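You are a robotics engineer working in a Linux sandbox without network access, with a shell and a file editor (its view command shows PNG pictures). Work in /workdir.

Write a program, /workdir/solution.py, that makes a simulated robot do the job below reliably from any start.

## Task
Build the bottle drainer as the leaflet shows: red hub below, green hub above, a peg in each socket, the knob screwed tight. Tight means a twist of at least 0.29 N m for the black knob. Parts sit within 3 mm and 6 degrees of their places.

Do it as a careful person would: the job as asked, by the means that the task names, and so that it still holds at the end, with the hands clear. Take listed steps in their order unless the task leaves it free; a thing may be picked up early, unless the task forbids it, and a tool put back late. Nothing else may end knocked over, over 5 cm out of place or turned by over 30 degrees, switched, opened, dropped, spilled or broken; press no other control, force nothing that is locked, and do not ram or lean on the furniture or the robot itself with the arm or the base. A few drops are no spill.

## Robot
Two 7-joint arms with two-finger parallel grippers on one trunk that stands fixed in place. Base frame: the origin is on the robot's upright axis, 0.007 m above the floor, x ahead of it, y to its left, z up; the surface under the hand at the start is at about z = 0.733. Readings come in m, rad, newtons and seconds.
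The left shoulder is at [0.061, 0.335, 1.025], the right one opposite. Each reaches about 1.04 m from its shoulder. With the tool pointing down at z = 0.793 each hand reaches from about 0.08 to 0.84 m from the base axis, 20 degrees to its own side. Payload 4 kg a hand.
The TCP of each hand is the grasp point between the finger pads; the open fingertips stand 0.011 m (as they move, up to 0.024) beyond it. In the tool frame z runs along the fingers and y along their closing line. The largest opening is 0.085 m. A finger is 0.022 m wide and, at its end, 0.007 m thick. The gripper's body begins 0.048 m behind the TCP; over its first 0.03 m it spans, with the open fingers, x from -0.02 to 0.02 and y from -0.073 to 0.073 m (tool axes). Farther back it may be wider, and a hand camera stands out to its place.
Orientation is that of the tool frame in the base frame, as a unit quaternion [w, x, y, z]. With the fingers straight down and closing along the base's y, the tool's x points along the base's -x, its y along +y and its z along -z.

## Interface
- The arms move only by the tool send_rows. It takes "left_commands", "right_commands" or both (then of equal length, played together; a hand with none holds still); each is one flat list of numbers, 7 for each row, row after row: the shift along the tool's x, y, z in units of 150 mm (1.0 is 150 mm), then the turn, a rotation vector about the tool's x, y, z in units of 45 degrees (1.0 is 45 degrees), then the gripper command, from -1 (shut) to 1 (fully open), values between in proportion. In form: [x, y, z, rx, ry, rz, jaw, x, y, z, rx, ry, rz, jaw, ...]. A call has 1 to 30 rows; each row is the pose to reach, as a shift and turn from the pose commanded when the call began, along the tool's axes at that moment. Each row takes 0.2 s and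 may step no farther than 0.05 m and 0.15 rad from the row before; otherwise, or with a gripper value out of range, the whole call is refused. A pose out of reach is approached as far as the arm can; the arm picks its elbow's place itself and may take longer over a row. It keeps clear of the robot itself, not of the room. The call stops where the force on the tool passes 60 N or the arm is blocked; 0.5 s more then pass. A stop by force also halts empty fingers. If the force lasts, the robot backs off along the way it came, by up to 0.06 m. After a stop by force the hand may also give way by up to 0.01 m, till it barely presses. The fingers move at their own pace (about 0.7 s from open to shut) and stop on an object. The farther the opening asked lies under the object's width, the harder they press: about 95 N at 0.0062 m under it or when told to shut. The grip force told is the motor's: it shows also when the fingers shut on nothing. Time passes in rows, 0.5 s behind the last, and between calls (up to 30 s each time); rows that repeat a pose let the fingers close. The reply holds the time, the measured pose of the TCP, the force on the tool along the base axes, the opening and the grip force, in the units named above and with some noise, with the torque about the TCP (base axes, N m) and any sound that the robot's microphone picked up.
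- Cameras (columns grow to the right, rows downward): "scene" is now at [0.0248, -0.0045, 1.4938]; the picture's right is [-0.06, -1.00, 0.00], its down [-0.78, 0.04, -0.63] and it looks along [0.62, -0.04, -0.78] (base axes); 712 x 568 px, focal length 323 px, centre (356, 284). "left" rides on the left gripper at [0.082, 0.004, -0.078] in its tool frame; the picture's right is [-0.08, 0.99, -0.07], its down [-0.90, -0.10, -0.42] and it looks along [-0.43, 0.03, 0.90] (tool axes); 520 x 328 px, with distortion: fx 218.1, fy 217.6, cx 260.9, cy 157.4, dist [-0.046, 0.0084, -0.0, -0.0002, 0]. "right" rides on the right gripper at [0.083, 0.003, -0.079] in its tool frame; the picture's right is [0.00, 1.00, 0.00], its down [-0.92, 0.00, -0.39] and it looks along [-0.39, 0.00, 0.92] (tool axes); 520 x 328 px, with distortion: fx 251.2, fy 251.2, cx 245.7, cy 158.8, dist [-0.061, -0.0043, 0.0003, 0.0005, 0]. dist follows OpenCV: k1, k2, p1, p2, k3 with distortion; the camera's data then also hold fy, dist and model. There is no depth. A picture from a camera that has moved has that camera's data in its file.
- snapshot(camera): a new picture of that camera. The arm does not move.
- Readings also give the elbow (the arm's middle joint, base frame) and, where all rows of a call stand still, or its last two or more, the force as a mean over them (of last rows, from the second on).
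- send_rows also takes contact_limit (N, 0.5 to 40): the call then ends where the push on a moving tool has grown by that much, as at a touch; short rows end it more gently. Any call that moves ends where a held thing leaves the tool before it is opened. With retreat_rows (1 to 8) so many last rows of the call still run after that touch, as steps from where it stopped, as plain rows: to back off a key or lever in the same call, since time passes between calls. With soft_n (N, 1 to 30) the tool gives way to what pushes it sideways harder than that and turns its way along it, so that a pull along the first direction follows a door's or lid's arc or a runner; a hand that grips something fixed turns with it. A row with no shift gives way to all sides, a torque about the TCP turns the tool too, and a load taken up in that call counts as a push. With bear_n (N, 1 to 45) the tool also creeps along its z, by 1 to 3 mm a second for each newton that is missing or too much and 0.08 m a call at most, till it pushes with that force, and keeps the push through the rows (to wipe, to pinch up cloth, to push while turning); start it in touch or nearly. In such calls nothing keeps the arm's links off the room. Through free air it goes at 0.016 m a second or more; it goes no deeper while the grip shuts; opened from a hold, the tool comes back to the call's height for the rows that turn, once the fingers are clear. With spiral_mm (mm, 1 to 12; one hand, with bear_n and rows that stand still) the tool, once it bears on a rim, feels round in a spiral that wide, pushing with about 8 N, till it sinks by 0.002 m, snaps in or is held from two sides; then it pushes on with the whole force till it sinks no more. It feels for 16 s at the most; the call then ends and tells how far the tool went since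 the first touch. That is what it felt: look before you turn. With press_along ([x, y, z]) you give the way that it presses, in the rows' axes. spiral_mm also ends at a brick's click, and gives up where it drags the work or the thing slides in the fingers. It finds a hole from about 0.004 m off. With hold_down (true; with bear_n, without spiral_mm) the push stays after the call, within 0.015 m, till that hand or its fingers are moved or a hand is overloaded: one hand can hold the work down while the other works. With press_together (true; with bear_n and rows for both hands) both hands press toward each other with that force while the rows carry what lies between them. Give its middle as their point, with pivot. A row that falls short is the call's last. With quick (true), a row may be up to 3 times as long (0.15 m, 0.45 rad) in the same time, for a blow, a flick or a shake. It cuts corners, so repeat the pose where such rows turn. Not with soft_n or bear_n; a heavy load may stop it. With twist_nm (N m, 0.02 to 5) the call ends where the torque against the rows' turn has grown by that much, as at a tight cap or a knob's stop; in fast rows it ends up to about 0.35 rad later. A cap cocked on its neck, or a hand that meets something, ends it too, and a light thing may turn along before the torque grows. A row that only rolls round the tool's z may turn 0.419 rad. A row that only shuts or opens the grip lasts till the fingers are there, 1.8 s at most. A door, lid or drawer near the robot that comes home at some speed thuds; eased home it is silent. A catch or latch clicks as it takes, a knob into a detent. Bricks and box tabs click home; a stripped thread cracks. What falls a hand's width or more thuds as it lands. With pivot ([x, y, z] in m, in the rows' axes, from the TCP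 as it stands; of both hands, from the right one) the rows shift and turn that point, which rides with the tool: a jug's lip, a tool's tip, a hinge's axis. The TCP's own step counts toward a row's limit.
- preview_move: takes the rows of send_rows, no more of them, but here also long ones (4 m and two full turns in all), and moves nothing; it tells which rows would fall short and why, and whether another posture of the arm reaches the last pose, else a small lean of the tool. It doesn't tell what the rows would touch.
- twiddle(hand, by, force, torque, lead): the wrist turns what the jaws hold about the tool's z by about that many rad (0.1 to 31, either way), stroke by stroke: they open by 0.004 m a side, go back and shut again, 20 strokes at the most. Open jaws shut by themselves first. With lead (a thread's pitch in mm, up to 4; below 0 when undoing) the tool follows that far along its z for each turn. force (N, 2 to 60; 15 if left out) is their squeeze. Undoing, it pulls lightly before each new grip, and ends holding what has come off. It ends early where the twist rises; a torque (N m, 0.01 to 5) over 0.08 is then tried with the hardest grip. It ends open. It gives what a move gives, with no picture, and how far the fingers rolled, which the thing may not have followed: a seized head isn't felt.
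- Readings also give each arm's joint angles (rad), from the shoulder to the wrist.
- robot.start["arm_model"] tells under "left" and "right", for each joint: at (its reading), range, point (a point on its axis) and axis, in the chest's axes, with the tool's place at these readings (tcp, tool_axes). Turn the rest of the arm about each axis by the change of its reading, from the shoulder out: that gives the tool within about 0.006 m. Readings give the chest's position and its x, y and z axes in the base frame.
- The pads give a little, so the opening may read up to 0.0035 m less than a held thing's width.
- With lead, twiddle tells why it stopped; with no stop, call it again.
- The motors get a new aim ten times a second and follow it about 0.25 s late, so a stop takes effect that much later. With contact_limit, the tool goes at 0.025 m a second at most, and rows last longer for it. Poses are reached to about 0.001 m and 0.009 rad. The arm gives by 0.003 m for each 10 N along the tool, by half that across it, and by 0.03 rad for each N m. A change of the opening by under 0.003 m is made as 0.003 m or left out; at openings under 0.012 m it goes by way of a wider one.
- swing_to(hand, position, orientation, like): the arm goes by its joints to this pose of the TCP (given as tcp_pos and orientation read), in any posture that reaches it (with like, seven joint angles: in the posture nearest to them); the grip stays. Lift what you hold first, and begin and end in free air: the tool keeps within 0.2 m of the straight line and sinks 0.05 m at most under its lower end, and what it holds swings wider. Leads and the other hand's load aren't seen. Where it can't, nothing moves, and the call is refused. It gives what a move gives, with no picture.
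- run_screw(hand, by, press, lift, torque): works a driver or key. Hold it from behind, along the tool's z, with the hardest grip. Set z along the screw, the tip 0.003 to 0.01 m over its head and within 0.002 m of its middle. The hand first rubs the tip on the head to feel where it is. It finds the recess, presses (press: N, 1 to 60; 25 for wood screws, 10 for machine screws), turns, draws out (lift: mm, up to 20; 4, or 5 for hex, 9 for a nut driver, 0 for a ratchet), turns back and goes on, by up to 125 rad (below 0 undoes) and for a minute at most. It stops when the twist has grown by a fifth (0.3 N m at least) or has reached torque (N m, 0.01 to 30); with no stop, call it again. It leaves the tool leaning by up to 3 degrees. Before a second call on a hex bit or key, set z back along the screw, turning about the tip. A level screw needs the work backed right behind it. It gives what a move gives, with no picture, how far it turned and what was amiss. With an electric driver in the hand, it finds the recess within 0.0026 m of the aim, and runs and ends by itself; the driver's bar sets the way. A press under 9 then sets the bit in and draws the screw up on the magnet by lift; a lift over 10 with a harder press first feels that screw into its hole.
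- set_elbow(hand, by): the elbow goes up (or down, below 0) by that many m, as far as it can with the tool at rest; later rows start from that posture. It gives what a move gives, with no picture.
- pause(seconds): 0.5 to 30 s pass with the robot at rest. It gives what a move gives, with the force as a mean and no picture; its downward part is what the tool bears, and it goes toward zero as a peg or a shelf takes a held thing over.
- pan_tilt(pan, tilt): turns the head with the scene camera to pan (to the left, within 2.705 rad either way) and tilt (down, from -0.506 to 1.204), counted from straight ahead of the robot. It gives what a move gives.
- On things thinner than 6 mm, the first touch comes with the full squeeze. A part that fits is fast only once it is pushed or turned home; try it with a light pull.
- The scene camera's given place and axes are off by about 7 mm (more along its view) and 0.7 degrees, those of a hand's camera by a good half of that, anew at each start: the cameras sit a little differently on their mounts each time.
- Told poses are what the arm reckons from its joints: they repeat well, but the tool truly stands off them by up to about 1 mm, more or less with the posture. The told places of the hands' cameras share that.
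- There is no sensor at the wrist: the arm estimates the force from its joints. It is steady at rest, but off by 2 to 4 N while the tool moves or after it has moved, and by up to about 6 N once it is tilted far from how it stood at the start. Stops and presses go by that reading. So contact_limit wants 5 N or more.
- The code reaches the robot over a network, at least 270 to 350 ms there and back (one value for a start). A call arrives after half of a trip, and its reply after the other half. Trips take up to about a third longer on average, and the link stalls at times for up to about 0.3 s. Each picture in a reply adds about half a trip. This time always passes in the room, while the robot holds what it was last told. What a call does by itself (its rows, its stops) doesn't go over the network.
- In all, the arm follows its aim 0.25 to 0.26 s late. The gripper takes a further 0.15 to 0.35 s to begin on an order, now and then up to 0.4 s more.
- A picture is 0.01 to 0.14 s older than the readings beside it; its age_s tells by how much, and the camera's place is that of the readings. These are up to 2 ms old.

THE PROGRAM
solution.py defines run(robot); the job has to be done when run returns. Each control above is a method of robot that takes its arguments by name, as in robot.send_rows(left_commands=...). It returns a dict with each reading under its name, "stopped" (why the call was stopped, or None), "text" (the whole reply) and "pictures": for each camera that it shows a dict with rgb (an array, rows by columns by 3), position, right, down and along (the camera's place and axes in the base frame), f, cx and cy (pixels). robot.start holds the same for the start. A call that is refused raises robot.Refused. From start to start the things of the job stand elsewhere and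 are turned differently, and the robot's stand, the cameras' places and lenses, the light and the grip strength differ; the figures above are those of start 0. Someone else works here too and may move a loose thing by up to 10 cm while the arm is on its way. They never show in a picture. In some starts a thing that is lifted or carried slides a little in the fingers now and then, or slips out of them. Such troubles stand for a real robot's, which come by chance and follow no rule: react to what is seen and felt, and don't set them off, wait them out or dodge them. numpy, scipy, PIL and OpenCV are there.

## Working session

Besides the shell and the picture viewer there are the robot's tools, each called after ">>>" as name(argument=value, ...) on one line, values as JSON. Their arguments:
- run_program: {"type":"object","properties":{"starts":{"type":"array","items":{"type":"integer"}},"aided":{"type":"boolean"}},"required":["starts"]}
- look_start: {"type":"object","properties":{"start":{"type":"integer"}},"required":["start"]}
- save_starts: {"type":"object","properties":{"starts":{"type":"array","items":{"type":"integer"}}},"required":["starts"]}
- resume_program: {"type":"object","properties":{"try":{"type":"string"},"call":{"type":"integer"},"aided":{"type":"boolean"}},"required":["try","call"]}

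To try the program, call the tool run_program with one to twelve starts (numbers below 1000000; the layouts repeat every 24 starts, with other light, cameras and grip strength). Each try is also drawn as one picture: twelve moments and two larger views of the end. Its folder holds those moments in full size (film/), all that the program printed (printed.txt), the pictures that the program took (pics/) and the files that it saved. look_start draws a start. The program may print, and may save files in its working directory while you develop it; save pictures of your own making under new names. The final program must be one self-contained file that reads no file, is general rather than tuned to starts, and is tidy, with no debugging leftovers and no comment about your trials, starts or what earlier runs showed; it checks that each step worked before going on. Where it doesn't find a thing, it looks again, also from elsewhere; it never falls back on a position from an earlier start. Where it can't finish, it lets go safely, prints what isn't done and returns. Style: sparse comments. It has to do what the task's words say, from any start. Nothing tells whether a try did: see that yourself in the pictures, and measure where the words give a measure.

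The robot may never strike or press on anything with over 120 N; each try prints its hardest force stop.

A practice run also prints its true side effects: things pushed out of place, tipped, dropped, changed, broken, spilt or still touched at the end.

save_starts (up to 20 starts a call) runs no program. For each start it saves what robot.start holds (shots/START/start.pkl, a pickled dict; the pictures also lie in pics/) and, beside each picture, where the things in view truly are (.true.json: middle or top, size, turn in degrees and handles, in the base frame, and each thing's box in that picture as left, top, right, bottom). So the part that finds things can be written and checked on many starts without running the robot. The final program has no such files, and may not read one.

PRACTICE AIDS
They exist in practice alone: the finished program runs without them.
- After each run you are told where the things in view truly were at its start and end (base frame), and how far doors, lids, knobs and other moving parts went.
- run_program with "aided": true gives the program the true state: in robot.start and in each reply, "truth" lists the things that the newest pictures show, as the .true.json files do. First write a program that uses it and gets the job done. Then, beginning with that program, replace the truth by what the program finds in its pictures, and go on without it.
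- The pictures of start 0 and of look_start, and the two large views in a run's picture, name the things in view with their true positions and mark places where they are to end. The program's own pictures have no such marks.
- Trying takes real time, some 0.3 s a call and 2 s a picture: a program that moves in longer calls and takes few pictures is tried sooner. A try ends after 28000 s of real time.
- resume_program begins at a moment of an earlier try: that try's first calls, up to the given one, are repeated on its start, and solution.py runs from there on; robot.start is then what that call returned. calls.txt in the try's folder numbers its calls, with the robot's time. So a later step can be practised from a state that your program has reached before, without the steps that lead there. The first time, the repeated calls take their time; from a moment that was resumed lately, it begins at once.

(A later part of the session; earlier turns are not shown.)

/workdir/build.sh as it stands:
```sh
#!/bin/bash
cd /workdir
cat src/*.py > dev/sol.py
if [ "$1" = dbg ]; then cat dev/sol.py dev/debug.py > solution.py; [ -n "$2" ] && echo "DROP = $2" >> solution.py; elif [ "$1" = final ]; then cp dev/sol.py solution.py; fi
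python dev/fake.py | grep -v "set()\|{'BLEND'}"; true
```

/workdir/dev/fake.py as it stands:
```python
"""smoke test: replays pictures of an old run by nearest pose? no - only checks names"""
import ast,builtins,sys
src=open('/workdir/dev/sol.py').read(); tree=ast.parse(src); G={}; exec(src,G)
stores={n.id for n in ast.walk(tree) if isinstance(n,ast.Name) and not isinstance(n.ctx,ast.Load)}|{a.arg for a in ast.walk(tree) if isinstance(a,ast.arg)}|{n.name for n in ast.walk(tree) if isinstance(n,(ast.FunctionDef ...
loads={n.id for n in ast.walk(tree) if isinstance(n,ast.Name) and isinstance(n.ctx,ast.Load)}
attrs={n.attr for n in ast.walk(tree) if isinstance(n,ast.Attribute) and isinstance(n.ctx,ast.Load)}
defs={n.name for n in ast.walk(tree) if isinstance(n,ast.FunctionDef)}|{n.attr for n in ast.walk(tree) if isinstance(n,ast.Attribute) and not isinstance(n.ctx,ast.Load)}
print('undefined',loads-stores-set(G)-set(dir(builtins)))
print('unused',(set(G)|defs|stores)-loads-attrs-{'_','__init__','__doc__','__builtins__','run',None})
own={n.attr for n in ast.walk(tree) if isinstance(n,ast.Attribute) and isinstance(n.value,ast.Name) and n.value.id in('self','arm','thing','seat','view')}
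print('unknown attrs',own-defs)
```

```bash
cd /workdir; sed -n 225,245p runs/022_start134/calls.txt | cut -c1-140; cat dev/resume.py; cat dev/debug.py | head -150
```

```text
225 410.9 s snapshot
226 411.6 s preview_move
227 414.8 s send_rows
228 415.2 s snapshot
229 417.0 s send_rows
230 418.2 s send_rows
231 423.1 s send_rows
232 425.2 s send_rows
233 427.1 s send_rows
234 427.6 s snapshot
235 428.4 s snapshot
236 429.4 s preview_move
237 435.6 s send_rows
238 436.1 s preview_move
239 441.8 s send_rows
240 442.1 s snapshot
241 444.2 s send_rows
242 447.2 s send_rows
243 447.6 s snapshot
244 449.6 s send_rows
245 451.4 s send_rows
"""resume.py run call [extra code] : solution.py that goes on from the state of that run before that call"""
from util import *
import base64,os
run,n=sys.argv[1],int(sys.argv[2]); L=load(run); G={'print':lambda *a:None}; exec(open(f'/workdir/runs/{run}/solution.py').read(),G); G['_SPY']=type('S',(),{'truth':None})
job=G['Job'](Replay(L[:n]))
try: job.build()
except Replay.End as e: print('state at',e)
T=job.things; d=lambda t:t and (t.name,t.p,t.R,t.scale,t.seat and (T.index(t.seat.host),t.seat.host.seats.index(t.seat)),t.fitted)
S=dict(things=[d(t) for t in T],lost=[T.index(t) for t in job.lost],places=job.places,table=job.table,clutter=[(c.a,c.b,c.radius) for c in job.clutter],
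  cams={k:c.__dict__ for k,c in job.link.cameras.items()},arms=[(a.aim,a.opening,d(a.held)) for a in job.arms],readings={k:v for k,v in job.link.readings.items() if k not in('pictures','truth')})
os.system('/workdir/build.sh dbg')
open('/workdir/solution.py','a').write('''
import base64
_S=_pickle.loads(base64.b64decode(%r))
def _li(s,robot):
    s.robot,s.readings,s.cameras=robot,_S['readings'],{}
    for k,v in _S['cams'].items(): s.cameras[k]=Camera.__new__(Camera); s.cameras[k].__dict__.update(v)
Link.__init__=_li
def _restore(r,b,job,robot):
    SH={'base':BASE,'peg':PEG,'knob':KNOB,'block':BLOCK,'leaflet':LEAFLET,'red hub':RED_HUB,'green hub':GREEN_HUB}; mk=lambda d:d and Thing(d[0],SH[d[0]],*d[1:4])
    T=job.things=[mk(d) for d in _S['things']]
    for t,d in zip(T,_S['things']): t.seat=d[4] and T[d[4][0]].seats[d[4][1]]; t.fitted=d[5]
    job.base=T[0]; job.lost=[T[i] for i in _S['lost']]; job.places=_S['places']; job.table=_S['table']; job.clutter=[Cylinder(*c) for c in _S['clutter']]
    for a,(aim,o,h) in zip(job.arms,_S['arms']): a.aim,a.opening,a.held=aim,o,mk(h)
_hook(Job,'__init__',_restore)
def _stop_after(n):
    c=[0]
    def f(*a):
        c[0]+=1
        if c[0]>=n: raise RuntimeError('enough')
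    _hook(Job,'confirm',f)
%s
'''%(base64.b64encode(pickle.dumps(S)).decode(),' '.join(sys.argv[3:])))


import pickle as _pickle, time as _time, traceback as _tb
np.set_printoptions(precision=4, suppress=True, linewidth=200)
_LOG = []
_OUT = []
def note(*a):
    _OUT.append(' '.join(str(x) for x in a))
class _Spy:
    def __init__(s, robot):
        s._r = robot; s.start = robot.start; s.Refused = robot.Refused; _LOG.append(('start', {}, robot.start)); s.truth = robot.start.get('truth'); s.seen = {x['name']: x for x in s.truth or []}
    def __getattr__(s, name):
        f = getattr(s._r, name)
        def call(**kw):
            opts = {k: (len(v) // 7 if k.endswith('commands') else (np.round(v, 2).tolist() if isinstance(v, (list, float)) else v)) for k, v in kw.items()}
            try:
                r = f(**kw)
            except s.Refused as e:
                _LOG.append((name, kw, str(e))); note('  #%d' % (len(_LOG) - 1), name, opts, 'REFUSED', e); raise
            _LOG.append((name, kw, r))
            if name == 'snapshot':
                s.truth = r.get('truth')
                for x in s.truth or []:
                    if x['name'] not in ('white peg', 'peg block'):
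                        o = s.seen.get(x['name'])
                        if o is not None and (x['centre'][2] < 0.795 or 'base' in x['name']) and norm(np.subtract(o['centre'], x['centre'])) > 0.004 and abs(o['centre'][2] - x['centre'][2]) < 0.003: note('MOVED', x['name'], o['centre'], x['centre'], o['yaw'], x['yaw'])
                        s.seen[x['name']] = x
            h = kw.get('hand') or ('left' if 'left_commands' in kw else 'right')
            extra = [l[:330] for l in r['text'].split('\n') if not l.startswith(('time', 'left_', 'right_', 'chest', 'head pan')) and 'joints allow' not in l] if name != 'snapshot' else ''
            if h + '_tcp_pos' in r:
                note('  #%d' % (len(_LOG) - 1), name, opts, 't', r['time'], 'p', r[h + '_tcp_pos'], 'F', r[h + '_ft_force'], 'T', r[h + '_wrist_torque'], 'w', r[h + '_width'], r[h + '_grasp_force'], 'q', np.round(r[h + '_joint angles'], 1).tolist(), extra or '')
            else:
                note('  #%d' % (len(_LOG) - 1), name, opts, extra)
            return r
        return call
_run = run
def run(robot):
    global _SPY
    t0 = _time.time(); c0 = _time.process_time(); _SPY = _Spy(robot)
    try:
        _run(_SPY)
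    except Exception:
        note(' / '.join(_tb.format_exc().split('\n')[-8:])); print(_tb.format_exc().strip().split('\n')[-1])
    finally:
        if not globals().get('REPLAY'):
            _pickle.dump(_LOG, open('log.pkl', 'wb')); open('debug.txt', 'w').write('\n'.join(_OUT) + '\n')
        print(' | '.join(l[:60] for l in _OUT if l.startswith(('SNAG', 'BALKED', 'MEASURED', 'MOVED', 'LANDED', 'DRAGGED', 'MAKEWAY')) and 'slipped' not in l and "peg isn't where" not in l)[:900])
        print('calls', len(_LOG), 'real', round(_time.time() - t0), 'cpu', round(_time.process_time() - c0))

_NAMES = {'base': ('drainer base', 30), 'red hub': ('red hub', 0), 'green hub': ('green hub', 30), 'knob': ('black knob', 0), 'peg': ('white peg', 0)}
def _err(t):
    T = [x for x in (_SPY.truth or []) if x['name'] == _NAMES.get(t.name, [0])[0]]
    if not T: return '%s at %s tilt %.1f' % (t.name, np.round(t.middle, 4), np.degrees(angle_between(t.axis, UP)))
    x = min(T, key=lambda x: norm(x['centre'] - t.middle)); s = '%s err %s tilt %.1f/%s' % (t.name, np.round(1e3 * (t.middle - x['centre']), 1), np.degrees(angle_between(t.axis, UP)), x['tilt'])
    if t.shape.period: s += ' dyaw %.1f' % np.degrees(wrap(np.arctan2(t.R[1, 0], t.R[0, 0]) - rad(x['yaw'] + _NAMES[t.name][1]), t.shape.period))
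    return s
def _hook(cls, name, after, before=lambda *a, **k: None):
    if not hasattr(cls, name): return
    f = getattr(cls, name)
    def g(*a, **k):
        b = before(*a, **k); r = f(*a, **k); after(r, b, *a, **k); return r
    setattr(cls, name, g)
def _d(a, b): return 'd %s r %s' % (np.round(1e3 * (a.p - b.p), 1), np.round(np.degrees(rotvec(a.R @ b.R.T)), 1))
def _ag(t, v, s): return 'ag %.2f vis %.2f' % agreement(t, v, s)
_hook(Bench, 'track', lambda r, b, s, t, v, *a: note('TRACK', t.root.name, r, _ag(group(s.family(t.root)), v, s.solids(*s.family(t.root))), _d(t.root, b), '|', _err(t)), lambda s, t, v, *a: t.root.at(t.root.p))
_hook(Job, 'confirm', lambda r, b, s, t, v: note('CONFIRM', _ag(t, v, s.solids(t)), 'h %.1f' % (1e3 * t.seat.height(t)), '|', _err(t)))
_hook(Job, 'hold_in_doubt', lambda r, b, s, arm, v: note('HOLD', 'SLID' if r else '', 'phi %.0f' % np.degrees(np.arctan2(-arm.held.axis[0], -arm.held.axis[2])), _ag(arm.load, [v], s.solids(arm.held)), _d(arm.held, b), '|', _err(arm.load)), lambda s, arm, v: arm.held.at(arm.held.p))
_hook(Job, 'settle_doubt', lambda r, b, s, arm, v: note('MEASURED', _d(arm.held, b), '|', _err(arm.load)), lambda s, arm, v: arm.held.at(arm.held.p))
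_hook(Job, 'start_thread', lambda r, b, s, arm, v: note('STUD', _d(arm.held, b), 'h %.1f' % (1e3 * v.height(arm.load)), _err(s.base)), lambda s, arm, v: arm.held.at(arm.held.p))
_hook(Job, 'push_home', lambda r, b, s, arm, seat, aside='': note('INSERTED' if r else 'BALKED', arm.held.name, seat.host.name, aside, 'h %.1f' % (1e3 * seat.height(arm.load))))
_hook(Job, 'twist', lambda r, b, s, arm, *a: note('TURNED %.2f %s h %.1f' % (*r, 1e3 * s.base.seats[2].height(arm.load))))
_hook(Bench, 'find', lambda r, b, s, t, v: note('FIND', t.name, len(v), '%.2f' % r[0], r[1] and _err(r[1])))
_hook(Bench, 'locate', lambda r, b, s, t: note('LOCATED', t.seat and t.seat.host.name, t.fitted, _err(t)))
_hook(Job, 'grasp', lambda *a: None, lambda s, arm, t, *a: note('GRASP', t.name, arm.hand))
_hook(Bench, 'route', lambda r, *a: r.clear or note('ROUTE blocked', round(r.cost, 1)))
_hook(Bench, 'survey', lambda r, b, s: [note('SURVEY', _err(t)) for t in s.things if t.name in ('base', 'red hub', 'green hub', 'knob')] + [note('CLUTTER', [np.round(c.centre[:2], 2).tolist() for c in s.clutter])])
_hook(Job, 'drag_clear', lambda r, *a: note('DRAGGED', r))
_search = search
def search(m, *a):
    r = _search(m, *a); note('SEARCH', m.name, '%.2f' % r[0], r[1] and _err(r[1])); return r
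_hook(Snag, '__init__', lambda r, b, s, *a: note('SNAG', a[0]))

DROP = {}
_follow = Arm.follow
_st = {'armed': False, 'rng': None, 'n': {}}
def _arm_drop(s, arm, t, *a):
    _st['rng'] = _st['rng'] or np.random.default_rng(int(1e4 * abs(s.link.robot.start['left_tcp_pos'][1])) + DROP.get('seed', 0))
    p, most = DROP.get(t.name, (0, 0))
    _st['armed'] = not getattr(t, '_dropped', False) and _st['n'].get(t.name, 0) < most and _st['rng'].random() < p
_hook(Job, 'grasp', lambda *a: None, _arm_drop)
def _f(arm, P, R, **o):
    if _st['armed'] and arm.held and len(P) > 5 and not o:
        _st['armed'] = False; t = arm.held; t._dropped = True; _st['n'][t.name] = _st['n'].get(t.name, 0) + 1
        k = _st['rng'].integers(1, len(P) + 1); _follow(arm, P[:k], R[:k]); note('DROP', t.name, np.round(arm.load.p, 2))
        arm.set_jaws(float(arm.reading('width')) + 0.012); arm.set_jaws(0.0); P, R = P[k - 1:], R[k - 1:]
    return _follow(arm, P, R, **o)
Arm.follow = _f
```

```bash
cd /workdir/dev; time python resume.py 022_start134 235 "_stop_after(2)"; ls -la ../solution.py
```

```text
state at (235, 'snapshot')
-rw-r--r-- 1 agent agent 124195 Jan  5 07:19 ../solution.py
real	0m20.053s
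user	0m24.720s
sys	0m0.284s
```

>>> resume_program(try="022_start134", call=234, aided=true)

```text
start 134: the program ran to its end; ended at 517 s after 46 calls; force stops 0; side effects: none; picture: runs/023_start134/film.png
truly, at the start (base frame, m): drainer base middle [0.682, -0.075, 0.843], turned -2.0 degrees; white peg middle [0.608, 0.191, 0.811], turned -115.0 degrees; white peg middle [0.654, 0.192, 0.811], turned 134.0 degrees; white peg middle [0.701, 0.192, 0.811], turned -37.0 degrees; white peg middle [0.608, 0.146, 0.811], turned -103.0 degrees; white peg middle [0.655, 0.147, 0.811], turned 117.0 degrees; white peg middle [0.701, 0.147, 0.811], turned -65.0 degrees; red hub middle [0.487, 0.083, 0.785], turned -118.0 degrees; white peg middle [0.655, -0.227, 0.811], turned 65.0 degrees; white peg middle [0.695, -0.25, 0.811], turned -38.0 degrees; white peg middle [0.736, -0.273, 0.811], turned 142.0 degrees; white peg middle [0.633, -0.266, 0.811], turned 113.0 degrees; white peg middle [0.673, -0.289, 0.811], turned 75.0 degrees; white peg middle [0.714, -0.312, 0.811], turned -155.0 degrees; green hub middle [0.538, -0.336, 0.785], turned 77.0 degrees; black knob middle [0.617, -0.388, 0.761], turned 172.0 degrees
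truly, at the end (base frame, m): drainer base middle [0.723, -0.022, 0.843], turned -1.0 degrees; white peg middle [0.757, 0.035, 0.831], turned -106.0 degrees; white peg middle [0.654, 0.192, 0.811], turned 134.0 degrees; white peg middle [0.778, 0.014, 0.91], turned -10.0 degrees; white peg middle [0.789, -0.023, 0.831], turned -139.0 degrees; white peg middle [0.655, 0.147, 0.811], turned 117.0 degrees; white peg middle [0.701, 0.148, 0.811], turned -65.0 degrees; red hub middle [0.723, -0.022, 0.812], turned -121.0 degrees; white peg middle [0.755, -0.079, 0.831], turned 104.0 degrees; white peg middle [0.689, -0.078, 0.831], turned -79.0 degrees; white peg middle [0.736, -0.273, 0.811], turned 142.0 degrees; white peg middle [0.691, 0.036, 0.831], turned 162.0 degrees; white peg middle [0.781, -0.052, 0.911], turned 156.0 degrees; green hub middle [0.723, -0.022, 0.892], turned 123.0 degrees; black knob middle [0.617, -0.388, 0.761], turned 172.0 degrees; green mailer right front ear middle [0.491, 0.676, 0.746], turned to -0.0 degrees (shut 90.0, open 0.0)
truly, parts that move: green mailer right front ear turns from 90 (shut) to 0 (open) degrees: -0 at the start, -0 to -0 on the way, -0 at the end
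Not in place: knob, peg, peg, peg, peg.
RuntimeError: enough

calls 47 real 94 cpu 4
```

```bash
cd /workdir; grep -v "^  #" runs/023_start134/debug.txt | cut -c1-170 | head -40
```

```text
GRASP peg left
TRACK block True ag 0.79 vis 0.91 d [ 0.6 -0.4  0.2] r [-0.  -0.   0.1] | peg err [ 0.2 -0.2 -0.2] tilt 0.0/0
TRACK block True ag 0.80 vis 1.67 d [-0.   0.2  0.3] r [-0.  0. -0.] | peg err [0.2 0.  0.1] tilt 0.0/0
HOLD  phi 60 ag 0.64 vis 0.76 d [-0.2 -0.1  0. ] r [-0.  -0.1  0. ] | peg err [-0.  -0.   0.5] tilt 0.3/0
HOLD  phi 60 ag 0.54 vis 0.76 d [ 0.1 -0.  -0.1] r [-0.  0.  0.] | peg err [ 0.  -0.6  0.7] tilt 39.7/40
TRACK base True ag 0.32 vis 0.07 d [0. 0. 0.] r [0. 0. 0.] | green hub err [-1.8  1.2  0. ] tilt 0.5/0 dyaw -0.5
INSERTED peg green hub [0. 0.] h -0.1
TRACK base True ag 0.67 vis 0.43 d [0.6 1.1 0.1] r [-0.   0.   0.1] | peg err [-0.5  1.8  1.7] tilt 42.3/43
CONFIRM ag 0.62 vis 0.68 h -1.0 | peg err [-0.8  1.5  0.7] tilt 42.8/43
GRASP peg right
TRACK block True ag 0.87 vis 0.92 d [-0.5 -0.7 -0.2] r [0. 0. 0.] | peg err [-0.7 -0.7  0.2] tilt 0.0/0
TRACK block True ag 0.86 vis 1.65 d [ 0.1  0.2 -0.2] r [0.  0.  0.1] | peg err [-0.5 -0.4 -0. ] tilt 0.0/0
HOLD  phi -60 ag 0.77 vis 0.70 d [ 0.2 -0.1  0.4] r [0.  0.1 0.1] | peg err [-0.  -0.3 -0.1] tilt 0.3/0
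HOLD  phi -60 ag 0.89 vis 0.70 d [-0.  -0.1  0. ] r [0.  0.  0.1] | peg err [ 0.1 -0.6  1.3] tilt 39.8/40
TRACK base True ag 0.54 vis 0.11 d [0. 0. 0.] r [0. 0. 0.] | green hub err [-0.2  2.3  0.1] tilt 0.5/0 dyaw -0.1
INSERTED peg green hub [0. 0.] h 0.1
TRACK base True ag 0.75 vis 0.51 d [ 0.1 -2.6 -0.1] r [0. 0. 1.] | peg err [-0.6 -0.6  0.9] tilt 42.0/42
CONFIRM ag 0.74 vis 0.79 h 0.1 | peg err [-0.1 -0.6  0.8] tilt 42.5/42
  File "solution.py", line 2144, in g /     b = before(*a, **k); r = f(*a, **k); after(r, b, *a, **k); return r /                                          ~~~~~^^^^^^^^^^
```

```bash
cd /workdir; ./build.sh dbg; awk 'length>120' src/*.py; cp -r src src_v15
```

```text
(no output)
```

>>> run_program(starts=[138,140,141,142,143,144,145,146,147,148,149,150], aided=true)

```text
start 138: the program ran to its end; ended at 944 s after 484 calls; force stops 0; side effects: none; picture: runs/024_start138/film.png
truly, at the start (base frame, m): drainer base middle [0.594, 0.02, 0.845], turned -151.0 degrees; white peg middle [0.545, 0.27, 0.809], turned -158.0 degrees; white peg middle [0.593, 0.285, 0.809], turned 3.0 degrees; white peg middle [0.642, 0.3, 0.809], turned -104.0 degrees; white peg middle [0.559, 0.224, 0.809], turned -169.0 degrees; white peg middle [0.607, 0.238, 0.809], turned -37.0 degrees; white peg middle [0.656, 0.253, 0.809], turned 165.0 degrees; red hub middle [0.338, 0.145, 0.781], turned 131.0 degrees; white peg middle [0.54, -0.145, 0.809], turned -115.0 degrees; white peg middle [0.589, -0.158, 0.809], turned 114.0 degrees; white peg middle [0.638, -0.172, 0.809], turned 56.0 degrees; white peg middle [0.527, -0.192, 0.809], turned -125.0 degrees; white peg middle [0.576, -0.205, 0.809], turned -93.0 degrees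; white peg middle [0.625, -0.219, 0.809], turned -35.0 degrees; green hub middle [0.438, -0.277, 0.781], turned 20.0 degrees; black knob middle [0.375, -0.061, 0.755], turned -79.0 degrees
truly, at the end (base frame, m): drainer base middle [0.594, 0.019, 0.845], turned -151.0 degrees; white peg middle [0.666, 0.015, 0.918], turned -119.0 degrees; white peg middle [0.532, -0.015, 0.832], turned -36.0 degrees; white peg middle [0.658, 0.054, 0.832], turned -53.0 degrees; white peg middle [0.563, 0.083, 0.918], turned -170.0 degrees; white peg middle [0.634, 0.079, 0.918], turned 15.0 degrees; white peg middle [0.597, 0.091, 0.832], turned 153.0 degrees; red hub middle [0.595, 0.019, 0.811], turned 29.0 degrees; white peg middle [0.656, -0.018, 0.832], turned -47.0 degrees; white peg middle [0.534, 0.057, 0.832], turned 121.0 degrees; white peg middle [0.523, 0.023, 0.918], turned 61.0 degrees; white peg middle [0.593, -0.053, 0.832], turned -156.0 degrees; white peg middle [0.627, -0.045, 0.918], turned -79.0 degrees; white peg middle [0.555, -0.041, 0.918], turned -25.0 degrees; green hub middle [0.595, 0.019, 0.898], turned 147.0 degrees; black knob middle [0.594, 0.019, 0.958], turned -58.0 degrees
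truly, parts that move: green mailer right front ear turns from 90 (shut) to 0 (open) degrees: -0 at the start, -0 to -0 on the way, -0 at the end
The drainer is built and the knob is tight.

calls 485 real 1267 cpu 78

start 140: the program ran to its end; ended at 1043 s after 533 calls; force stops 0; side effects: none; picture: runs/024_start140/film.png
truly, at the start (base frame, m): drainer base middle [0.599, 0.036, 0.851], turned -76.0 degrees; white peg middle [0.637, 0.241, 0.817], turned 47.0 degrees; white peg middle [0.685, 0.242, 0.817], turned 155.0 degrees; white peg middle [0.733, 0.242, 0.817], turned 151.0 degrees; white peg middle [0.637, 0.195, 0.817], turned 63.0 degrees; white peg middle [0.685, 0.196, 0.817], turned 89.0 degrees; white peg middle [0.734, 0.196, 0.817], turned 23.0 degrees; red hub middle [0.444, 0.286, 0.79], turned 119.0 degrees; white peg middle [0.624, -0.145, 0.817], turned 86.0 degrees; white peg middle [0.672, -0.139, 0.817], turned 94.0 degrees; white peg middle [0.72, -0.134, 0.817], turned 169.0 degrees; white peg middle [0.629, -0.191, 0.817], turned 171.0 degrees; white peg middle [0.677, -0.185, 0.817], turned -44.0 degrees; white peg middle [0.725, -0.18, 0.817], turned -126.0 degrees; green hub middle [0.447, -0.159, 0.79], turned 142.0 degrees; black knob middle [0.444, -0.027, 0.765], turned -52.0 degrees
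truly, at the end (base frame, m): drainer base middle [0.599, 0.037, 0.851], turned -76.0 degrees; white peg middle [0.55, -0.01, 0.838], turned 14.0 degrees; white peg middle [0.665, 0.052, 0.92], turned 177.0 degrees; white peg middle [0.533, 0.021, 0.92], turned 95.0 degrees; white peg middle [0.583, 0.103, 0.838], turned 105.0 degrees; white peg middle [0.619, 0.102, 0.92], turned 88.0 degrees; white peg middle [0.553, 0.086, 0.92], turned 77.0 degrees; red hub middle [0.599, 0.037, 0.819], turned 104.0 degrees; white peg middle [0.665, 0.018, 0.838], turned -154.0 degrees; white peg middle [0.534, 0.056, 0.838], turned 100.0 degrees; white peg middle [0.579, -0.029, 0.92], turned 171.0 degrees; white peg middle [0.648, 0.084, 0.838], turned -151.0 degrees; white peg middle [0.615, -0.029, 0.838], turned -34.0 degrees; white peg middle [0.646, -0.013, 0.92], turned -145.0 degrees; green hub middle [0.599, 0.036, 0.901], turned 163.0 degrees; black knob middle [0.599, 0.037, 0.958], turned -163.0 degrees
The drainer is built and the knob is tight.
BALKED knob base [0. 0.] h 3.3
calls 534 real 1368 cpu 63

start 141: the program ran to its end; ended at 1039 s after 525 calls; force stops 0; side effects: none; picture: runs/024_start141/film.png
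truly, at the start (base frame, m): drainer base middle [0.49, 0.142, 0.844], turned 113.0 degrees; white peg middle [0.627, 0.368, 0.811], turned -80.0 degrees; white peg middle [0.674, 0.368, 0.811], turned 11.0 degrees; white peg middle [0.722, 0.368, 0.811], turned 100.0 degrees; white peg middle [0.627, 0.322, 0.811], turned 79.0 degrees; white peg middle [0.674, 0.322, 0.811], turned -10.0 degrees; white peg middle [0.722, 0.322, 0.811], turned 96.0 degrees; red hub middle [0.484, -0.079, 0.784], turned 80.0 degrees; white peg middle [0.575, -0.003, 0.811], turned -76.0 degrees; white peg middle [0.623, -0.007, 0.811], turned 129.0 degrees; white peg middle [0.67, -0.01, 0.811], turned -138.0 degrees; white peg middle [0.572, -0.049, 0.811], turned 148.0 degrees; white peg middle [0.62, -0.052, 0.811], turned -88.0 degrees; white peg middle [0.667, -0.055, 0.811], turned -142.0 degrees; green hub middle [0.461, 0.329, 0.784], turned 136.0 degrees; black knob middle [0.726, 0.083, 0.76], turned 4.0 degrees
truly, at the end (base frame, m): drainer base middle [0.49, 0.142, 0.844], turned 113.0 degrees; white peg middle [0.424, 0.151, 0.832], turned 56.0 degrees; white peg middle [0.532, 0.194, 0.832], turned -5.0 degrees; white peg middle [0.427, 0.119, 0.912], turned -175.0 degrees; white peg middle [0.557, 0.132, 0.832], turned 34.0 degrees; white peg middle [0.465, 0.204, 0.832], turned 70.0 degrees; white peg middle [0.542, 0.098, 0.912], turned 23.0 degrees; red hub middle [0.491, 0.141, 0.813], turned 52.0 degrees; white peg middle [0.516, 0.079, 0.832], turned -132.0 degrees; white peg middle [0.439, 0.186, 0.912], turned -104.0 degrees; white peg middle [0.503, 0.208, 0.913], turned -104.0 degrees; white peg middle [0.449, 0.088, 0.832], turned -170.0 degrees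; white peg middle [0.554, 0.164, 0.913], turned -94.0 degrees; white peg middle [0.478, 0.076, 0.913], turned -150.0 degrees; green hub middle [0.49, 0.142, 0.894], turned 110.0 degrees; black knob middle [0.49, 0.142, 0.95], turned -147.0 degrees
truly, parts that move: green mailer right front ear turns from 90 (shut) to 0 (open) degrees: -0 at the start, -0 to -0 on the way, -0 at the end; green mailer right inner wall turns from 90 (shut) to 0 (open) degrees: 0 at the start, 0 to 0 on the way, 0 at the end; green mailer right wall top turns from 90 (shut) to 0 (open) degrees: 0 at the start, 0 to 0 on the way, 0 at the end
The drainer is built and the knob is tight.
MOVED red hub [0.484, -0.079, 0.784] [0.481, -0.07, 0.784] 8 | SNAG the red hub has slid in the fingers | MOVED red hub [0.481, -0.07, 0.784] [0.486, -0.08, 0.784] 81 | MOVED red hub [0.486, -0.08, 0.784] [0.447, -0.021, 0.784] 9 | SNAG the red hub isn't where it should be
calls 526 real 1343 cpu 63

start 142: the program ran to its end; ended at 914 s after 467 calls; force stops 0; side effects: none; picture: runs/024_start142/film.png
truly, at the start (base frame, m): drainer base middle [0.602, -0.064, 0.847], turned 85.0 degrees; white peg middle [0.668, 0.19, 0.814], turned 5.0 degrees; white peg middle [0.715, 0.183, 0.814], turned 119.0 degrees; white peg middle [0.762, 0.176, 0.814], turned -146.0 degrees; white peg middle [0.661, 0.144, 0.814], turned 119.0 degrees; white peg middle [0.708, 0.138, 0.814], turned 168.0 degrees; white peg middle [0.755, 0.131, 0.814], turned 114.0 degrees; red hub middle [0.595, -0.437, 0.787], turned 180.0 degrees; white peg middle [0.614, -0.295, 0.814], turned -144.0 degrees; white peg middle [0.66, -0.281, 0.814], turned -101.0 degrees; white peg middle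 [0.705, -0.266, 0.814], turned -121.0 degrees; white peg middle [0.628, -0.339, 0.814], turned 107.0 degrees; white peg middle [0.674, -0.324, 0.814], turned 172.0 degrees; white peg middle [0.719, -0.31, 0.814], turned -170.0 degrees; green hub middle [0.542, 0.254, 0.787], turned 114.0 degrees; black knob middle [0.504, -0.263, 0.763], turned -73.0 degrees
truly, at the end (base frame, m): drainer base middle [0.602, -0.065, 0.847], turned 86.0 degrees; white peg middle [0.663, -0.035, 0.835], turned 41.0 degrees; white peg middle [0.607, 0.003, 0.835], turned 150.0 degrees; white peg middle [0.642, -0.01, 0.916], turned -142.0 degrees; white peg middle [0.658, -0.102, 0.835], turned 104.0 degrees; white peg middle [0.542, -0.094, 0.835], turned 142.0 degrees; white peg middle [0.575, -0.003, 0.916], turned 71.0 degrees; red hub middle [0.602, -0.065, 0.816], turned 146.0 degrees; white peg middle [0.546, -0.027, 0.835], turned -112.0 degrees; white peg middle [0.562, -0.119, 0.916], turned -63.0 degrees; white peg middle [0.629, -0.126, 0.916], turned -109.0 degrees; white peg middle [0.598, -0.132, 0.835], turned 129.0 degrees; white peg middle [0.669, -0.072, 0.916], turned 158.0 degrees; white peg middle [0.535, -0.057, 0.916], turned -111.0 degrees; green hub middle [0.602, -0.065, 0.897], turned 23.0 degrees; black knob middle [0.602, -0.065, 0.954], turned -112.0 degrees
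The drainer is built and the knob is tight.

calls 468 real 1191 cpu 86

start 143: the program ran to its end; ended at 919 s after 467 calls; force stops 0; side effects: none; picture: runs/024_start143/film.png
truly, at the start (base frame, m): drainer base middle [0.501, -0.02, 0.835], turned 71.0 degrees; white peg middle [0.692, 0.223, 0.802], turned -4.0 degrees; white peg middle [0.734, 0.2, 0.802], turned -42.0 degrees; white peg middle [0.775, 0.177, 0.802], turned -141.0 degrees; white peg middle [0.67, 0.184, 0.802], turned 41.0 degrees; white peg middle [0.711, 0.161, 0.802], turned 109.0 degrees; white peg middle [0.753, 0.137, 0.802], turned -88.0 degrees; red hub middle [0.425, -0.265, 0.775], turned 137.0 degrees; white peg middle [0.592, -0.238, 0.802], turned -57.0 degrees; white peg middle [0.638, -0.228, 0.802], turned -49.0 degrees; white peg middle [0.684, -0.218, 0.802], turned -74.0 degrees; white peg middle [0.601, -0.283, 0.802], turned 78.0 degrees; white peg middle [0.648, -0.273, 0.802], turned -81.0 degrees; white peg middle [0.694, -0.263, 0.802], turned -176.0 degrees; green hub middle [0.534, 0.191, 0.775], turned -122.0 degrees; black knob middle [0.696, -0.354, 0.751], turned 117.0 degrees
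truly, at the end (base frame, m): drainer base middle [0.5, -0.02, 0.835], turned 73.0 degrees; white peg middle [0.565, -0.004, 0.822], turned 29.0 degrees; white peg middle [0.519, 0.044, 0.822], turned -43.0 degrees; white peg middle [0.436, 0.0, 0.903], turned 121.0 degrees; white peg middle [0.482, -0.085, 0.822], turned 10.0 degrees; white peg middle [0.435, -0.036, 0.822], turned -151.0 degrees; white peg middle [0.564, -0.039, 0.903], turned -81.0 degrees; red hub middle [0.5, -0.02, 0.803], turned -166.0 degrees; white peg middle [0.546, -0.069, 0.822], turned -88.0 degrees; white peg middle [0.549, 0.026, 0.903], turned 0.0 degrees; white peg middle [0.515, -0.084, 0.903], turned -49.0 degrees; white peg middle [0.454, 0.028, 0.822], turned 109.0 degrees; white peg middle [0.485, 0.045, 0.903], turned -13.0 degrees; white peg middle [0.451, -0.065, 0.903], turned 159.0 degrees; green hub middle [0.5, -0.02, 0.884], turned -167.0 degrees; black knob middle [0.5, -0.02, 0.94], turned 93.0 degrees
The drainer is built and the knob is tight.
SNAG the knob isn't where it should be
calls 468 real 1154 cpu 76

start 144: the program ran to its end; ended at 1153 s after 625 calls; force stops 0; side effects: none; picture: runs/024_start144/film.png
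truly, at the start (base frame, m): drainer base middle [0.585, -0.01, 0.84], turned -24.0 degrees; white peg middle [0.623, 0.249, 0.805], turned -14.0 degrees; white peg middle [0.667, 0.224, 0.805], turned -27.0 degrees; white peg middle [0.711, 0.198, 0.805], turned -54.0 degrees; white peg middle [0.599, 0.207, 0.805], turned -73.0 degrees; white peg middle [0.643, 0.181, 0.805], turned 96.0 degrees; white peg middle [0.687, 0.156, 0.805], turned 144.0 degrees; red hub middle [0.512, 0.261, 0.776], turned 116.0 degrees; white peg middle [0.656, -0.185, 0.805], turned 107.0 degrees; white peg middle [0.699, -0.213, 0.805], turned 166.0 degrees; white peg middle [0.741, -0.24, 0.805], turned 108.0 degrees; white peg middle [0.63, -0.226, 0.805], turned 69.0 degrees; white peg middle [0.672, -0.254, 0.805], turned -112.0 degrees; white peg middle [0.715, -0.281, 0.805], turned -170.0 degrees; green hub middle [0.413, -0.284, 0.776], turned -129.0 degrees; black knob middle [0.68, -0.413, 0.75], turned 158.0 degrees
truly, at the end (base frame, m): drainer base middle [0.585, -0.009, 0.84], turned -24.0 degrees; white peg middle [0.578, 0.062, 0.827], turned -20.0 degrees; white peg middle [0.656, 0.001, 0.913], turned -34.0 degrees; white peg middle [0.541, 0.047, 0.913], turned -37.0 degrees; white peg middle [0.643, 0.033, 0.827], turned -80.0 degrees; white peg middle [0.528, -0.051, 0.827], turned 79.0 degrees; white peg middle [0.514, -0.019, 0.913], turned 146.0 degrees; red hub middle [0.585, -0.009, 0.807], turned -144.0 degrees; white peg middle [0.593, -0.081, 0.827], turned 111.0 degrees; white peg middle [0.558, -0.075, 0.913], turned 111.0 degrees; white peg middle [0.629, -0.065, 0.913], turned 113.0 degrees; white peg middle [0.52, 0.02, 0.827], turned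 92.0 degrees; white peg middle [0.612, 0.058, 0.913], turned -48.0 degrees; white peg middle [0.651, -0.038, 0.827], turned 141.0 degrees; green hub middle [0.585, -0.009, 0.893], turned -82.0 degrees; black knob middle [0.585, -0.009, 0.953], turned -106.0 degrees
truly, parts that move: green mailer right inner wall turns from 90 (shut) to 0 (open) degrees: 0 at the start, 0 to 0 on the way, 0 at the end
The drainer is built and the knob is tight.
MOVED green hub [0.413, -0.284, 0.776] [0.426, -0.283, 0.777 | SNAG the green hub has slid in the fingers | MOVED green hub [0.426, -0.283, 0.777] [0.509, 0.284, 0.776] | SNAG the green hub has shifted | SNAG the green hub has slid in the fingers | BALKED knob base [0. 0.] h 3.2
calls 626 real 1529 cpu 68

start 145: the program ran to its end; ended at 1114 s after 570 calls; force stops 0; side effects: none; picture: runs/024_start145/film.png
truly, at the start (base frame, m): drainer base middle [0.681, -0.007, 0.839], turned -45.0 degrees; white peg middle [0.566, 0.248, 0.804], turned 18.0 degrees; white peg middle [0.617, 0.245, 0.804], turned -72.0 degrees; white peg middle [0.668, 0.242, 0.804], turned -10.0 degrees; white peg middle [0.563, 0.2, 0.804], turned 89.0 degrees; white peg middle [0.614, 0.197, 0.804], turned 154.0 degrees; white peg middle [0.665, 0.194, 0.804], turned 93.0 degrees; red hub middle [0.459, 0.239, 0.775], turned -115.0 degrees; white peg middle [0.597, -0.221, 0.804], turned -53.0 degrees; white peg middle [0.648, -0.219, 0.804], turned -14.0 degrees; white peg middle [0.698, -0.217, 0.804], turned 75.0 degrees; white peg middle [0.599, -0.27, 0.804], turned -80.0 degrees; white peg middle [0.65, -0.268, 0.804], turned 22.0 degrees; white peg middle [0.701, -0.265, 0.804], turned -92.0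 degrees; green hub middle [0.456, -0.083, 0.775], turned 173.0 degrees; black knob middle [0.602, -0.343, 0.749], turned -84.0 degrees
truly, at the end (base frame, m): drainer base middle [0.691, -0.006, 0.839], turned -43.0 degrees; white peg middle [0.623, -0.027, 0.826], turned 2.0 degrees; white peg middle [0.74, 0.046, 0.912], turned -51.0 degrees; white peg middle [0.621, 0.009, 0.913], turned -46.0 degrees; white peg middle [0.708, 0.064, 0.826], turned 61.0 degrees; white peg middle [0.761, -0.023, 0.912], turned 125.0 degrees; white peg middle [0.67, 0.061, 0.912], turned 96.0 degrees; red hub middle [0.691, -0.006, 0.806], turned 137.0 degrees; white peg middle [0.76, 0.015, 0.826], turned 32.0 degrees; white peg middle [0.675, -0.076, 0.826], turned -39.0 degrees; white peg middle [0.642, -0.059, 0.913], turned 105.0 degrees; white peg middle [0.744, -0.055, 0.826], turned -125.0 degrees; white peg middle [0.639, 0.043, 0.826], turned 39.0 degrees; white peg middle [0.712, -0.076, 0.912], turned -115.0 degrees; green hub middle [0.691, -0.007, 0.892], turned -163.0 degrees; black knob middle [0.691, -0.006, 0.953], turned 24.0 degrees
truly, parts that move: green mailer right front ear turns from 90 (shut) to 0 (open) degrees: -0 at the start, -0 to -0 on the way, -0 at the end; green mailer front wall turns from 90 (shut) to 0 (open) degrees: 0 at the start, 0 to 0 on the way, 0 at the end
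The drainer is built and the knob is tight.
SNAG the peg has slid in the fingers
calls 571 real 1444 cpu 70

start 146: the program ran to its end; ended at 1160 s after 561 calls; force stops 0; side effects: none; picture: runs/024_start146/film.png
truly, at the start (base frame, m): drainer base middle [0.587, -0.029, 0.83], turned 71.0 degrees; white peg middle [0.551, 0.216, 0.797], turned 86.0 degrees; white peg middle [0.598, 0.219, 0.797], turned 110.0 degrees; white peg middle [0.645, 0.221, 0.797], turned 163.0 degrees; white peg middle [0.554, 0.171, 0.797], turned -139.0 degrees; white peg middle [0.601, 0.174, 0.797], turned -144.0 degrees; white peg middle [0.648, 0.176, 0.797], turned 113.0 degrees; red hub middle [0.368, -0.067, 0.771], turned 15.0 degrees; white peg middle [0.523, -0.202, 0.797], turned -155.0 degrees; white peg middle [0.569, -0.208, 0.797], turned 167.0 degrees; white peg middle [0.616, -0.213, 0.797], turned -6.0 degrees; white peg middle [0.517, -0.247, 0.797], turned 72.0 degrees; white peg middle [0.564, -0.252, 0.797], turned 40.0 degrees; white peg middle [0.611, -0.258, 0.797], turned -147.0 degrees; green hub middle [0.396, 0.241, 0.771], turned 79.0 degrees; black knob middle [0.545, -0.328, 0.747], turned 55.0 degrees
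truly, at the end (base frame, m): drainer base middle [0.588, -0.029, 0.83], turned 71.0 degrees; white peg middle [0.652, -0.016, 0.818], turned 110.0 degrees; white peg middle [0.522, -0.042, 0.818], turned 27.0 degrees; white peg middle [0.609, 0.034, 0.818], turned 170.0 degrees; white peg middle [0.631, -0.079, 0.818], turned -165.0 degrees; white peg middle [0.65, -0.05, 0.898], turned -135.0 degrees; white peg middle [0.637, 0.015, 0.898], turned 123.0 degrees; red hub middle [0.587, -0.029, 0.799], turned 11.0 degrees; white peg middle [0.574, 0.036, 0.898], turned -143.0 degrees; white peg middle [0.601, -0.094, 0.898], turned -177.0 degrees; white peg middle [0.566, -0.092, 0.818], turned -10.0 degrees; white peg middle [0.538, -0.073, 0.898], turned 84.0 degrees; white peg middle [0.525, -0.008, 0.898], turned 96.0 degrees; white peg middle [0.544, 0.021, 0.818], turned -130.0 degrees; green hub middle [0.587, -0.029, 0.879], turned 71.0 degrees; black knob middle [0.588, -0.029, 0.935], turned -178.0 degrees
The drainer is built and the knob is tight.
MEASURED d [-4.   0.8  1.4] r [-0.2 -1.1  0. ] | peg err [-0 | BALKED knob base [0. 0.] h 2.5 | BALKED knob base [0.0017 0.    ] h 3.4
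calls 562 real 1563 cpu 67

start 147: the program ran to its end; ended at 989 s after 544 calls; force stops 0; side effects: none; picture: runs/024_start147/film.png
truly, at the start (base frame, m): drainer base middle [0.659, -0.1, 0.846], turned -99.0 degrees; white peg middle [0.663, 0.197, 0.812], turned -135.0 degrees; white peg middle [0.704, 0.172, 0.812], turned -42.0 degrees; white peg middle [0.746, 0.147, 0.812], turned -121.0 degrees; white peg middle [0.639, 0.157, 0.812], turned -96.0 degrees; white peg middle [0.681, 0.132, 0.812], turned 13.0 degrees; white peg middle [0.722, 0.107, 0.812], turned 26.0 degrees; red hub middle [0.502, -0.329, 0.785], turned 25.0 degrees; white peg middle [0.646, -0.311, 0.812], turned 114.0 degrees; white peg middle [0.694, -0.314, 0.812], turned -171.0 degrees; white peg middle [0.742, -0.316, 0.812], turned 42.0 degrees; white peg middle [0.643, -0.357, 0.812], turned -159.0 degrees; white peg middle [0.691, -0.36, 0.812], turned 48.0 degrees; white peg middle [0.739, -0.363, 0.812], turned 93.0 degrees; green hub middle [0.491, 0.03, 0.785], turned -71.0 degrees; black knob middle [0.477, -0.453, 0.761], turned -102.0 degrees
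truly, at the end (base frame, m): drainer base middle [0.659, -0.1, 0.846], turned -99.0 degrees; white peg middle [0.712, -0.143, 0.833], turned -137.0 degrees; white peg middle [0.727, -0.111, 0.915], turned -52.0 degrees; white peg middle [0.702, -0.047, 0.916], turned -140.0 degrees; white peg middle [0.723, -0.075, 0.833], turned -116.0 degrees; white peg middle [0.67, -0.033, 0.833], turned 66.0 degrees; white peg middle [0.596, -0.125, 0.833], turned 36.0 degrees; red hub middle [0.659, -0.1, 0.814], turned 21.0 degrees; white peg middle [0.606, -0.057, 0.833], turned 156.0 degrees; white peg middle [0.683, -0.164, 0.915], turned -168.0 degrees; white peg middle [0.616, -0.153, 0.915], turned 66.0 degrees; white peg middle [0.649, -0.167, 0.834], turned -146.0 degrees; white peg middle [0.592, -0.089, 0.915], turned 72.0 degrees; white peg middle [0.635, -0.036, 0.915], turned 126.0 degrees; green hub middle [0.659, -0.1, 0.896], turned -39.0 degrees; black knob middle [0.659, -0.1, 0.954], turned -118.0 degrees
The drainer is built and the knob is tight.
BALKED knob base [0. 0.] h 3.3
calls 545 real 1341 cpu 81

start 148: the program ran to its end; ended at 1049 s after 511 calls; force stops 0; side effects: none; picture: runs/024_start148/film.png
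truly, at the start (base frame, m): drainer base middle [0.544, 0.008, 0.849], turned 63.0 degrees; white peg middle [0.445, 0.251, 0.814], turned -127.0 degrees; white peg middle [0.495, 0.249, 0.814], turned 17.0 degrees; white peg middle [0.545, 0.248, 0.814], turned -149.0 degrees; white peg middle [0.443, 0.203, 0.814], turned 15.0 degrees; white peg middle [0.493, 0.201, 0.814], turned 174.0 degrees; white peg middle [0.543, 0.2, 0.814], turned 75.0 degrees; red hub middle [0.328, 0.085, 0.786], turned -22.0 degrees; white peg middle [0.559, -0.171, 0.814], turned 50.0 degrees; white peg middle [0.608, -0.165, 0.814], turned 144.0 degrees; white peg middle [0.658, -0.159, 0.814], turned -47.0 degrees; white peg middle [0.565, -0.219, 0.814], turned 68.0 degrees; white peg middle [0.614, -0.213, 0.814], turned 89.0 degrees; white peg middle [0.664, -0.207, 0.814], turned -75.0 degrees; green hub middle [0.419, -0.199, 0.786], turned -107.0 degrees; black knob middle [0.623, -0.371, 0.76], turned 175.0 degrees
truly, at the end (base frame, m): drainer base middle [0.544, 0.009, 0.849], turned 64.0 degrees; white peg middle [0.615, 0.013, 0.836], turned -95.0 degrees; white peg middle [0.604, 0.047, 0.921], turned 48.0 degrees; white peg middle [0.474, 0.005, 0.836], turned 168.0 degrees; white peg middle [0.576, 0.072, 0.836], turned -1.0 degrees; white peg middle [0.485, -0.029, 0.921], turned 140.0 degrees; white peg middle [0.541, 0.079, 0.921], turned 77.0 degrees; red hub middle [0.545, 0.009, 0.816], turned -177.0 degrees; white peg middle [0.513, -0.055, 0.836], turned -74.0 degrees; white peg middle [0.505, 0.068, 0.836], turned -172.0 degrees; white peg middle [0.547, -0.062, 0.921], turned -45.0 degrees; white peg middle [0.583, -0.05, 0.836], turned 175.0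 degrees; white peg middle [0.607, -0.024, 0.921], turned 88.0 degrees; white peg middle [0.481, 0.042, 0.921], turned -43.0 degrees; green hub middle [0.544, 0.009, 0.901], turned -118.0 degrees; black knob middle [0.544, 0.009, 0.961], turned -132.0 degrees
truly, parts that move: green mailer right front ear turns from 90 (shut) to 0 (open) degrees: -0 at the start, -0 to -0 on the way, -0 at the end
The drainer is built and the knob is tight.

calls 512 real 1395 cpu 73

start 149: the program ran to its end; ended at 1022 s after 514 calls; force stops 0; side effects: none; picture: runs/024_start149/film.png
truly, at the start (base frame, m): drainer base middle [0.417, 0.183, 0.834], turned 94.0 degrees; white peg middle [0.586, 0.407, 0.8], turned 101.0 degrees; white peg middle [0.632, 0.424, 0.8], turned 68.0 degrees; white peg middle [0.678, 0.442, 0.8], turned -154.0 degrees; white peg middle [0.603, 0.363, 0.8], turned 169.0 degrees; white peg middle [0.649, 0.381, 0.8], turned -56.0 degrees; white peg middle [0.694, 0.398, 0.8], turned 156.0 degrees; red hub middle [0.404, 0.462, 0.772], turned -75.0 degrees; white peg middle [0.569, -0.003, 0.8], turned -22.0 degrees; white peg middle [0.618, -0.001, 0.8], turned -91.0 degrees; white peg middle [0.667, 0.001, 0.8], turned -36.0 degrees; white peg middle [0.571, -0.05, 0.8], turned -102.0 degrees; white peg middle [0.62, -0.048, 0.8], turned -55.0 degrees; white peg middle [0.669, -0.046, 0.8], turned 131.0 degrees; green hub middle [0.597, -0.166, 0.772], turned 41.0 degrees; black knob middle [0.455, -0.155, 0.747], turned -150.0 degrees
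truly, at the end (base frame, m): drainer base middle [0.504, 0.193, 0.834], turned 92.0 degrees; white peg middle [0.445, 0.156, 0.821], turned 53.0 degrees; white peg middle [0.573, 0.196, 0.904], turned 84.0 degrees; white peg middle [0.467, 0.251, 0.904], turned -139.0 degrees; white peg middle [0.565, 0.16, 0.821], turned 70.0 degrees; white peg middle [0.506, 0.124, 0.821], turned -132.0 degrees; white peg middle [0.502, 0.261, 0.821], turned 145.0 degrees; red hub middle [0.504, 0.193, 0.801], turned -148.0 degrees; white peg middle [0.443, 0.225, 0.821], turned 36.0 degrees; white peg middle [0.435, 0.19, 0.904], turned -96.0 degrees; white peg middle [0.472, 0.132, 0.904], turned -54.0 degrees; white peg middle [0.562, 0.229, 0.821], turned -84.0 degrees; white peg middle [0.541, 0.135, 0.904], turned -51.0 degrees; white peg middle [0.536, 0.254, 0.904], turned 161.0 degrees; green hub middle [0.504, 0.193, 0.884], turned 92.0 degrees; black knob middle [0.504, 0.193, 0.943], turned -104.0 degrees
truly, parts that move: green mailer right inner wall turns from 90 (shut) to 0 (open) degrees: 0 at the start, 0 to 0 on the way, 0 at the end; green mailer right wall top turns from 90 (shut) to 0 (open) degrees: 0 at the start, 0 to 0 on the way, 0 at the end
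The drainer is built and the knob is tight.
MOVED drainer base [0.417, 0.183, 0.834] [0.504, 0.192, 0.83 | SNAG the base isn't where it should be
calls 515 real 1371 cpu 67

start 150: the program ran to its end; ended at 1062 s after 528 calls; force stops 0; side effects: none; picture: runs/024_start150/film.png
truly, at the start (base frame, m): drainer base middle [0.541, -0.138, 0.844], turned -90.0 degrees; white peg middle [0.645, 0.033, 0.81], turned 100.0 degrees; white peg middle [0.694, 0.028, 0.81], turned 178.0 degrees; white peg middle [0.743, 0.023, 0.81], turned -166.0 degrees; white peg middle [0.64, -0.014, 0.81], turned 85.0 degrees; white peg middle [0.689, -0.019, 0.81], turned -130.0 degrees; white peg middle [0.738, -0.024, 0.81], turned -159.0 degrees; red hub middle [0.448, -0.371, 0.782], turned -43.0 degrees; white peg middle [0.585, -0.356, 0.81], turned 55.0 degrees; white peg middle [0.633, -0.369, 0.81], turned 102.0 degrees; white peg middle [0.68, -0.381, 0.81], turned -134.0 degrees; white peg middle [0.573, -0.402, 0.81], turned -27.0 degrees; white peg middle [0.621, -0.414, 0.81], turned 78.0 degrees; white peg middle [0.668, -0.427, 0.81], turned -174.0 degrees; green hub middle [0.456, 0.036, 0.782], turned -125.0 degrees; black knob middle [0.374, -0.469, 0.757], turned 90.0 degrees
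truly, at the end (base frame, m): drainer base middle [0.549, -0.156, 0.844], turned -89.0 degrees; white peg middle [0.609, -0.19, 0.831], turned 86.0 degrees; white peg middle [0.489, -0.19, 0.831], turned -135.0 degrees; white peg middle [0.583, -0.095, 0.915], turned -161.0 degrees; white peg middle [0.609, -0.121, 0.831], turned 72.0 degrees; white peg middle [0.489, -0.121, 0.831], turned -168.0 degrees; white peg middle [0.619, -0.155, 0.915], turned 166.0 degrees; red hub middle [0.549, -0.155, 0.812], turned 30.0 degrees; white peg middle [0.549, -0.225, 0.831], turned 48.0 degrees; white peg middle [0.514, -0.097, 0.915], turned 91.0 degrees; white peg middle [0.48, -0.157, 0.915], turned -63.0 degrees; white peg middle [0.549, -0.086, 0.831], turned -8.0 degrees; white peg middle [0.585, -0.215, 0.915], turned 78.0 degrees; white peg middle [0.516, -0.217, 0.915], turned 159.0 degrees; green hub middle [0.549, -0.156, 0.895], turned -149.0 degrees; black knob middle [0.549, -0.156, 0.954], turned -97.0 degrees
The drainer is built and the knob is tight.
MOVED drainer base [0.541, -0.138, 0.844] [0.549, -0.156, 0. | SNAG the base was moved while the robot looked at it
calls 529 real 1389 cpu 64
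```

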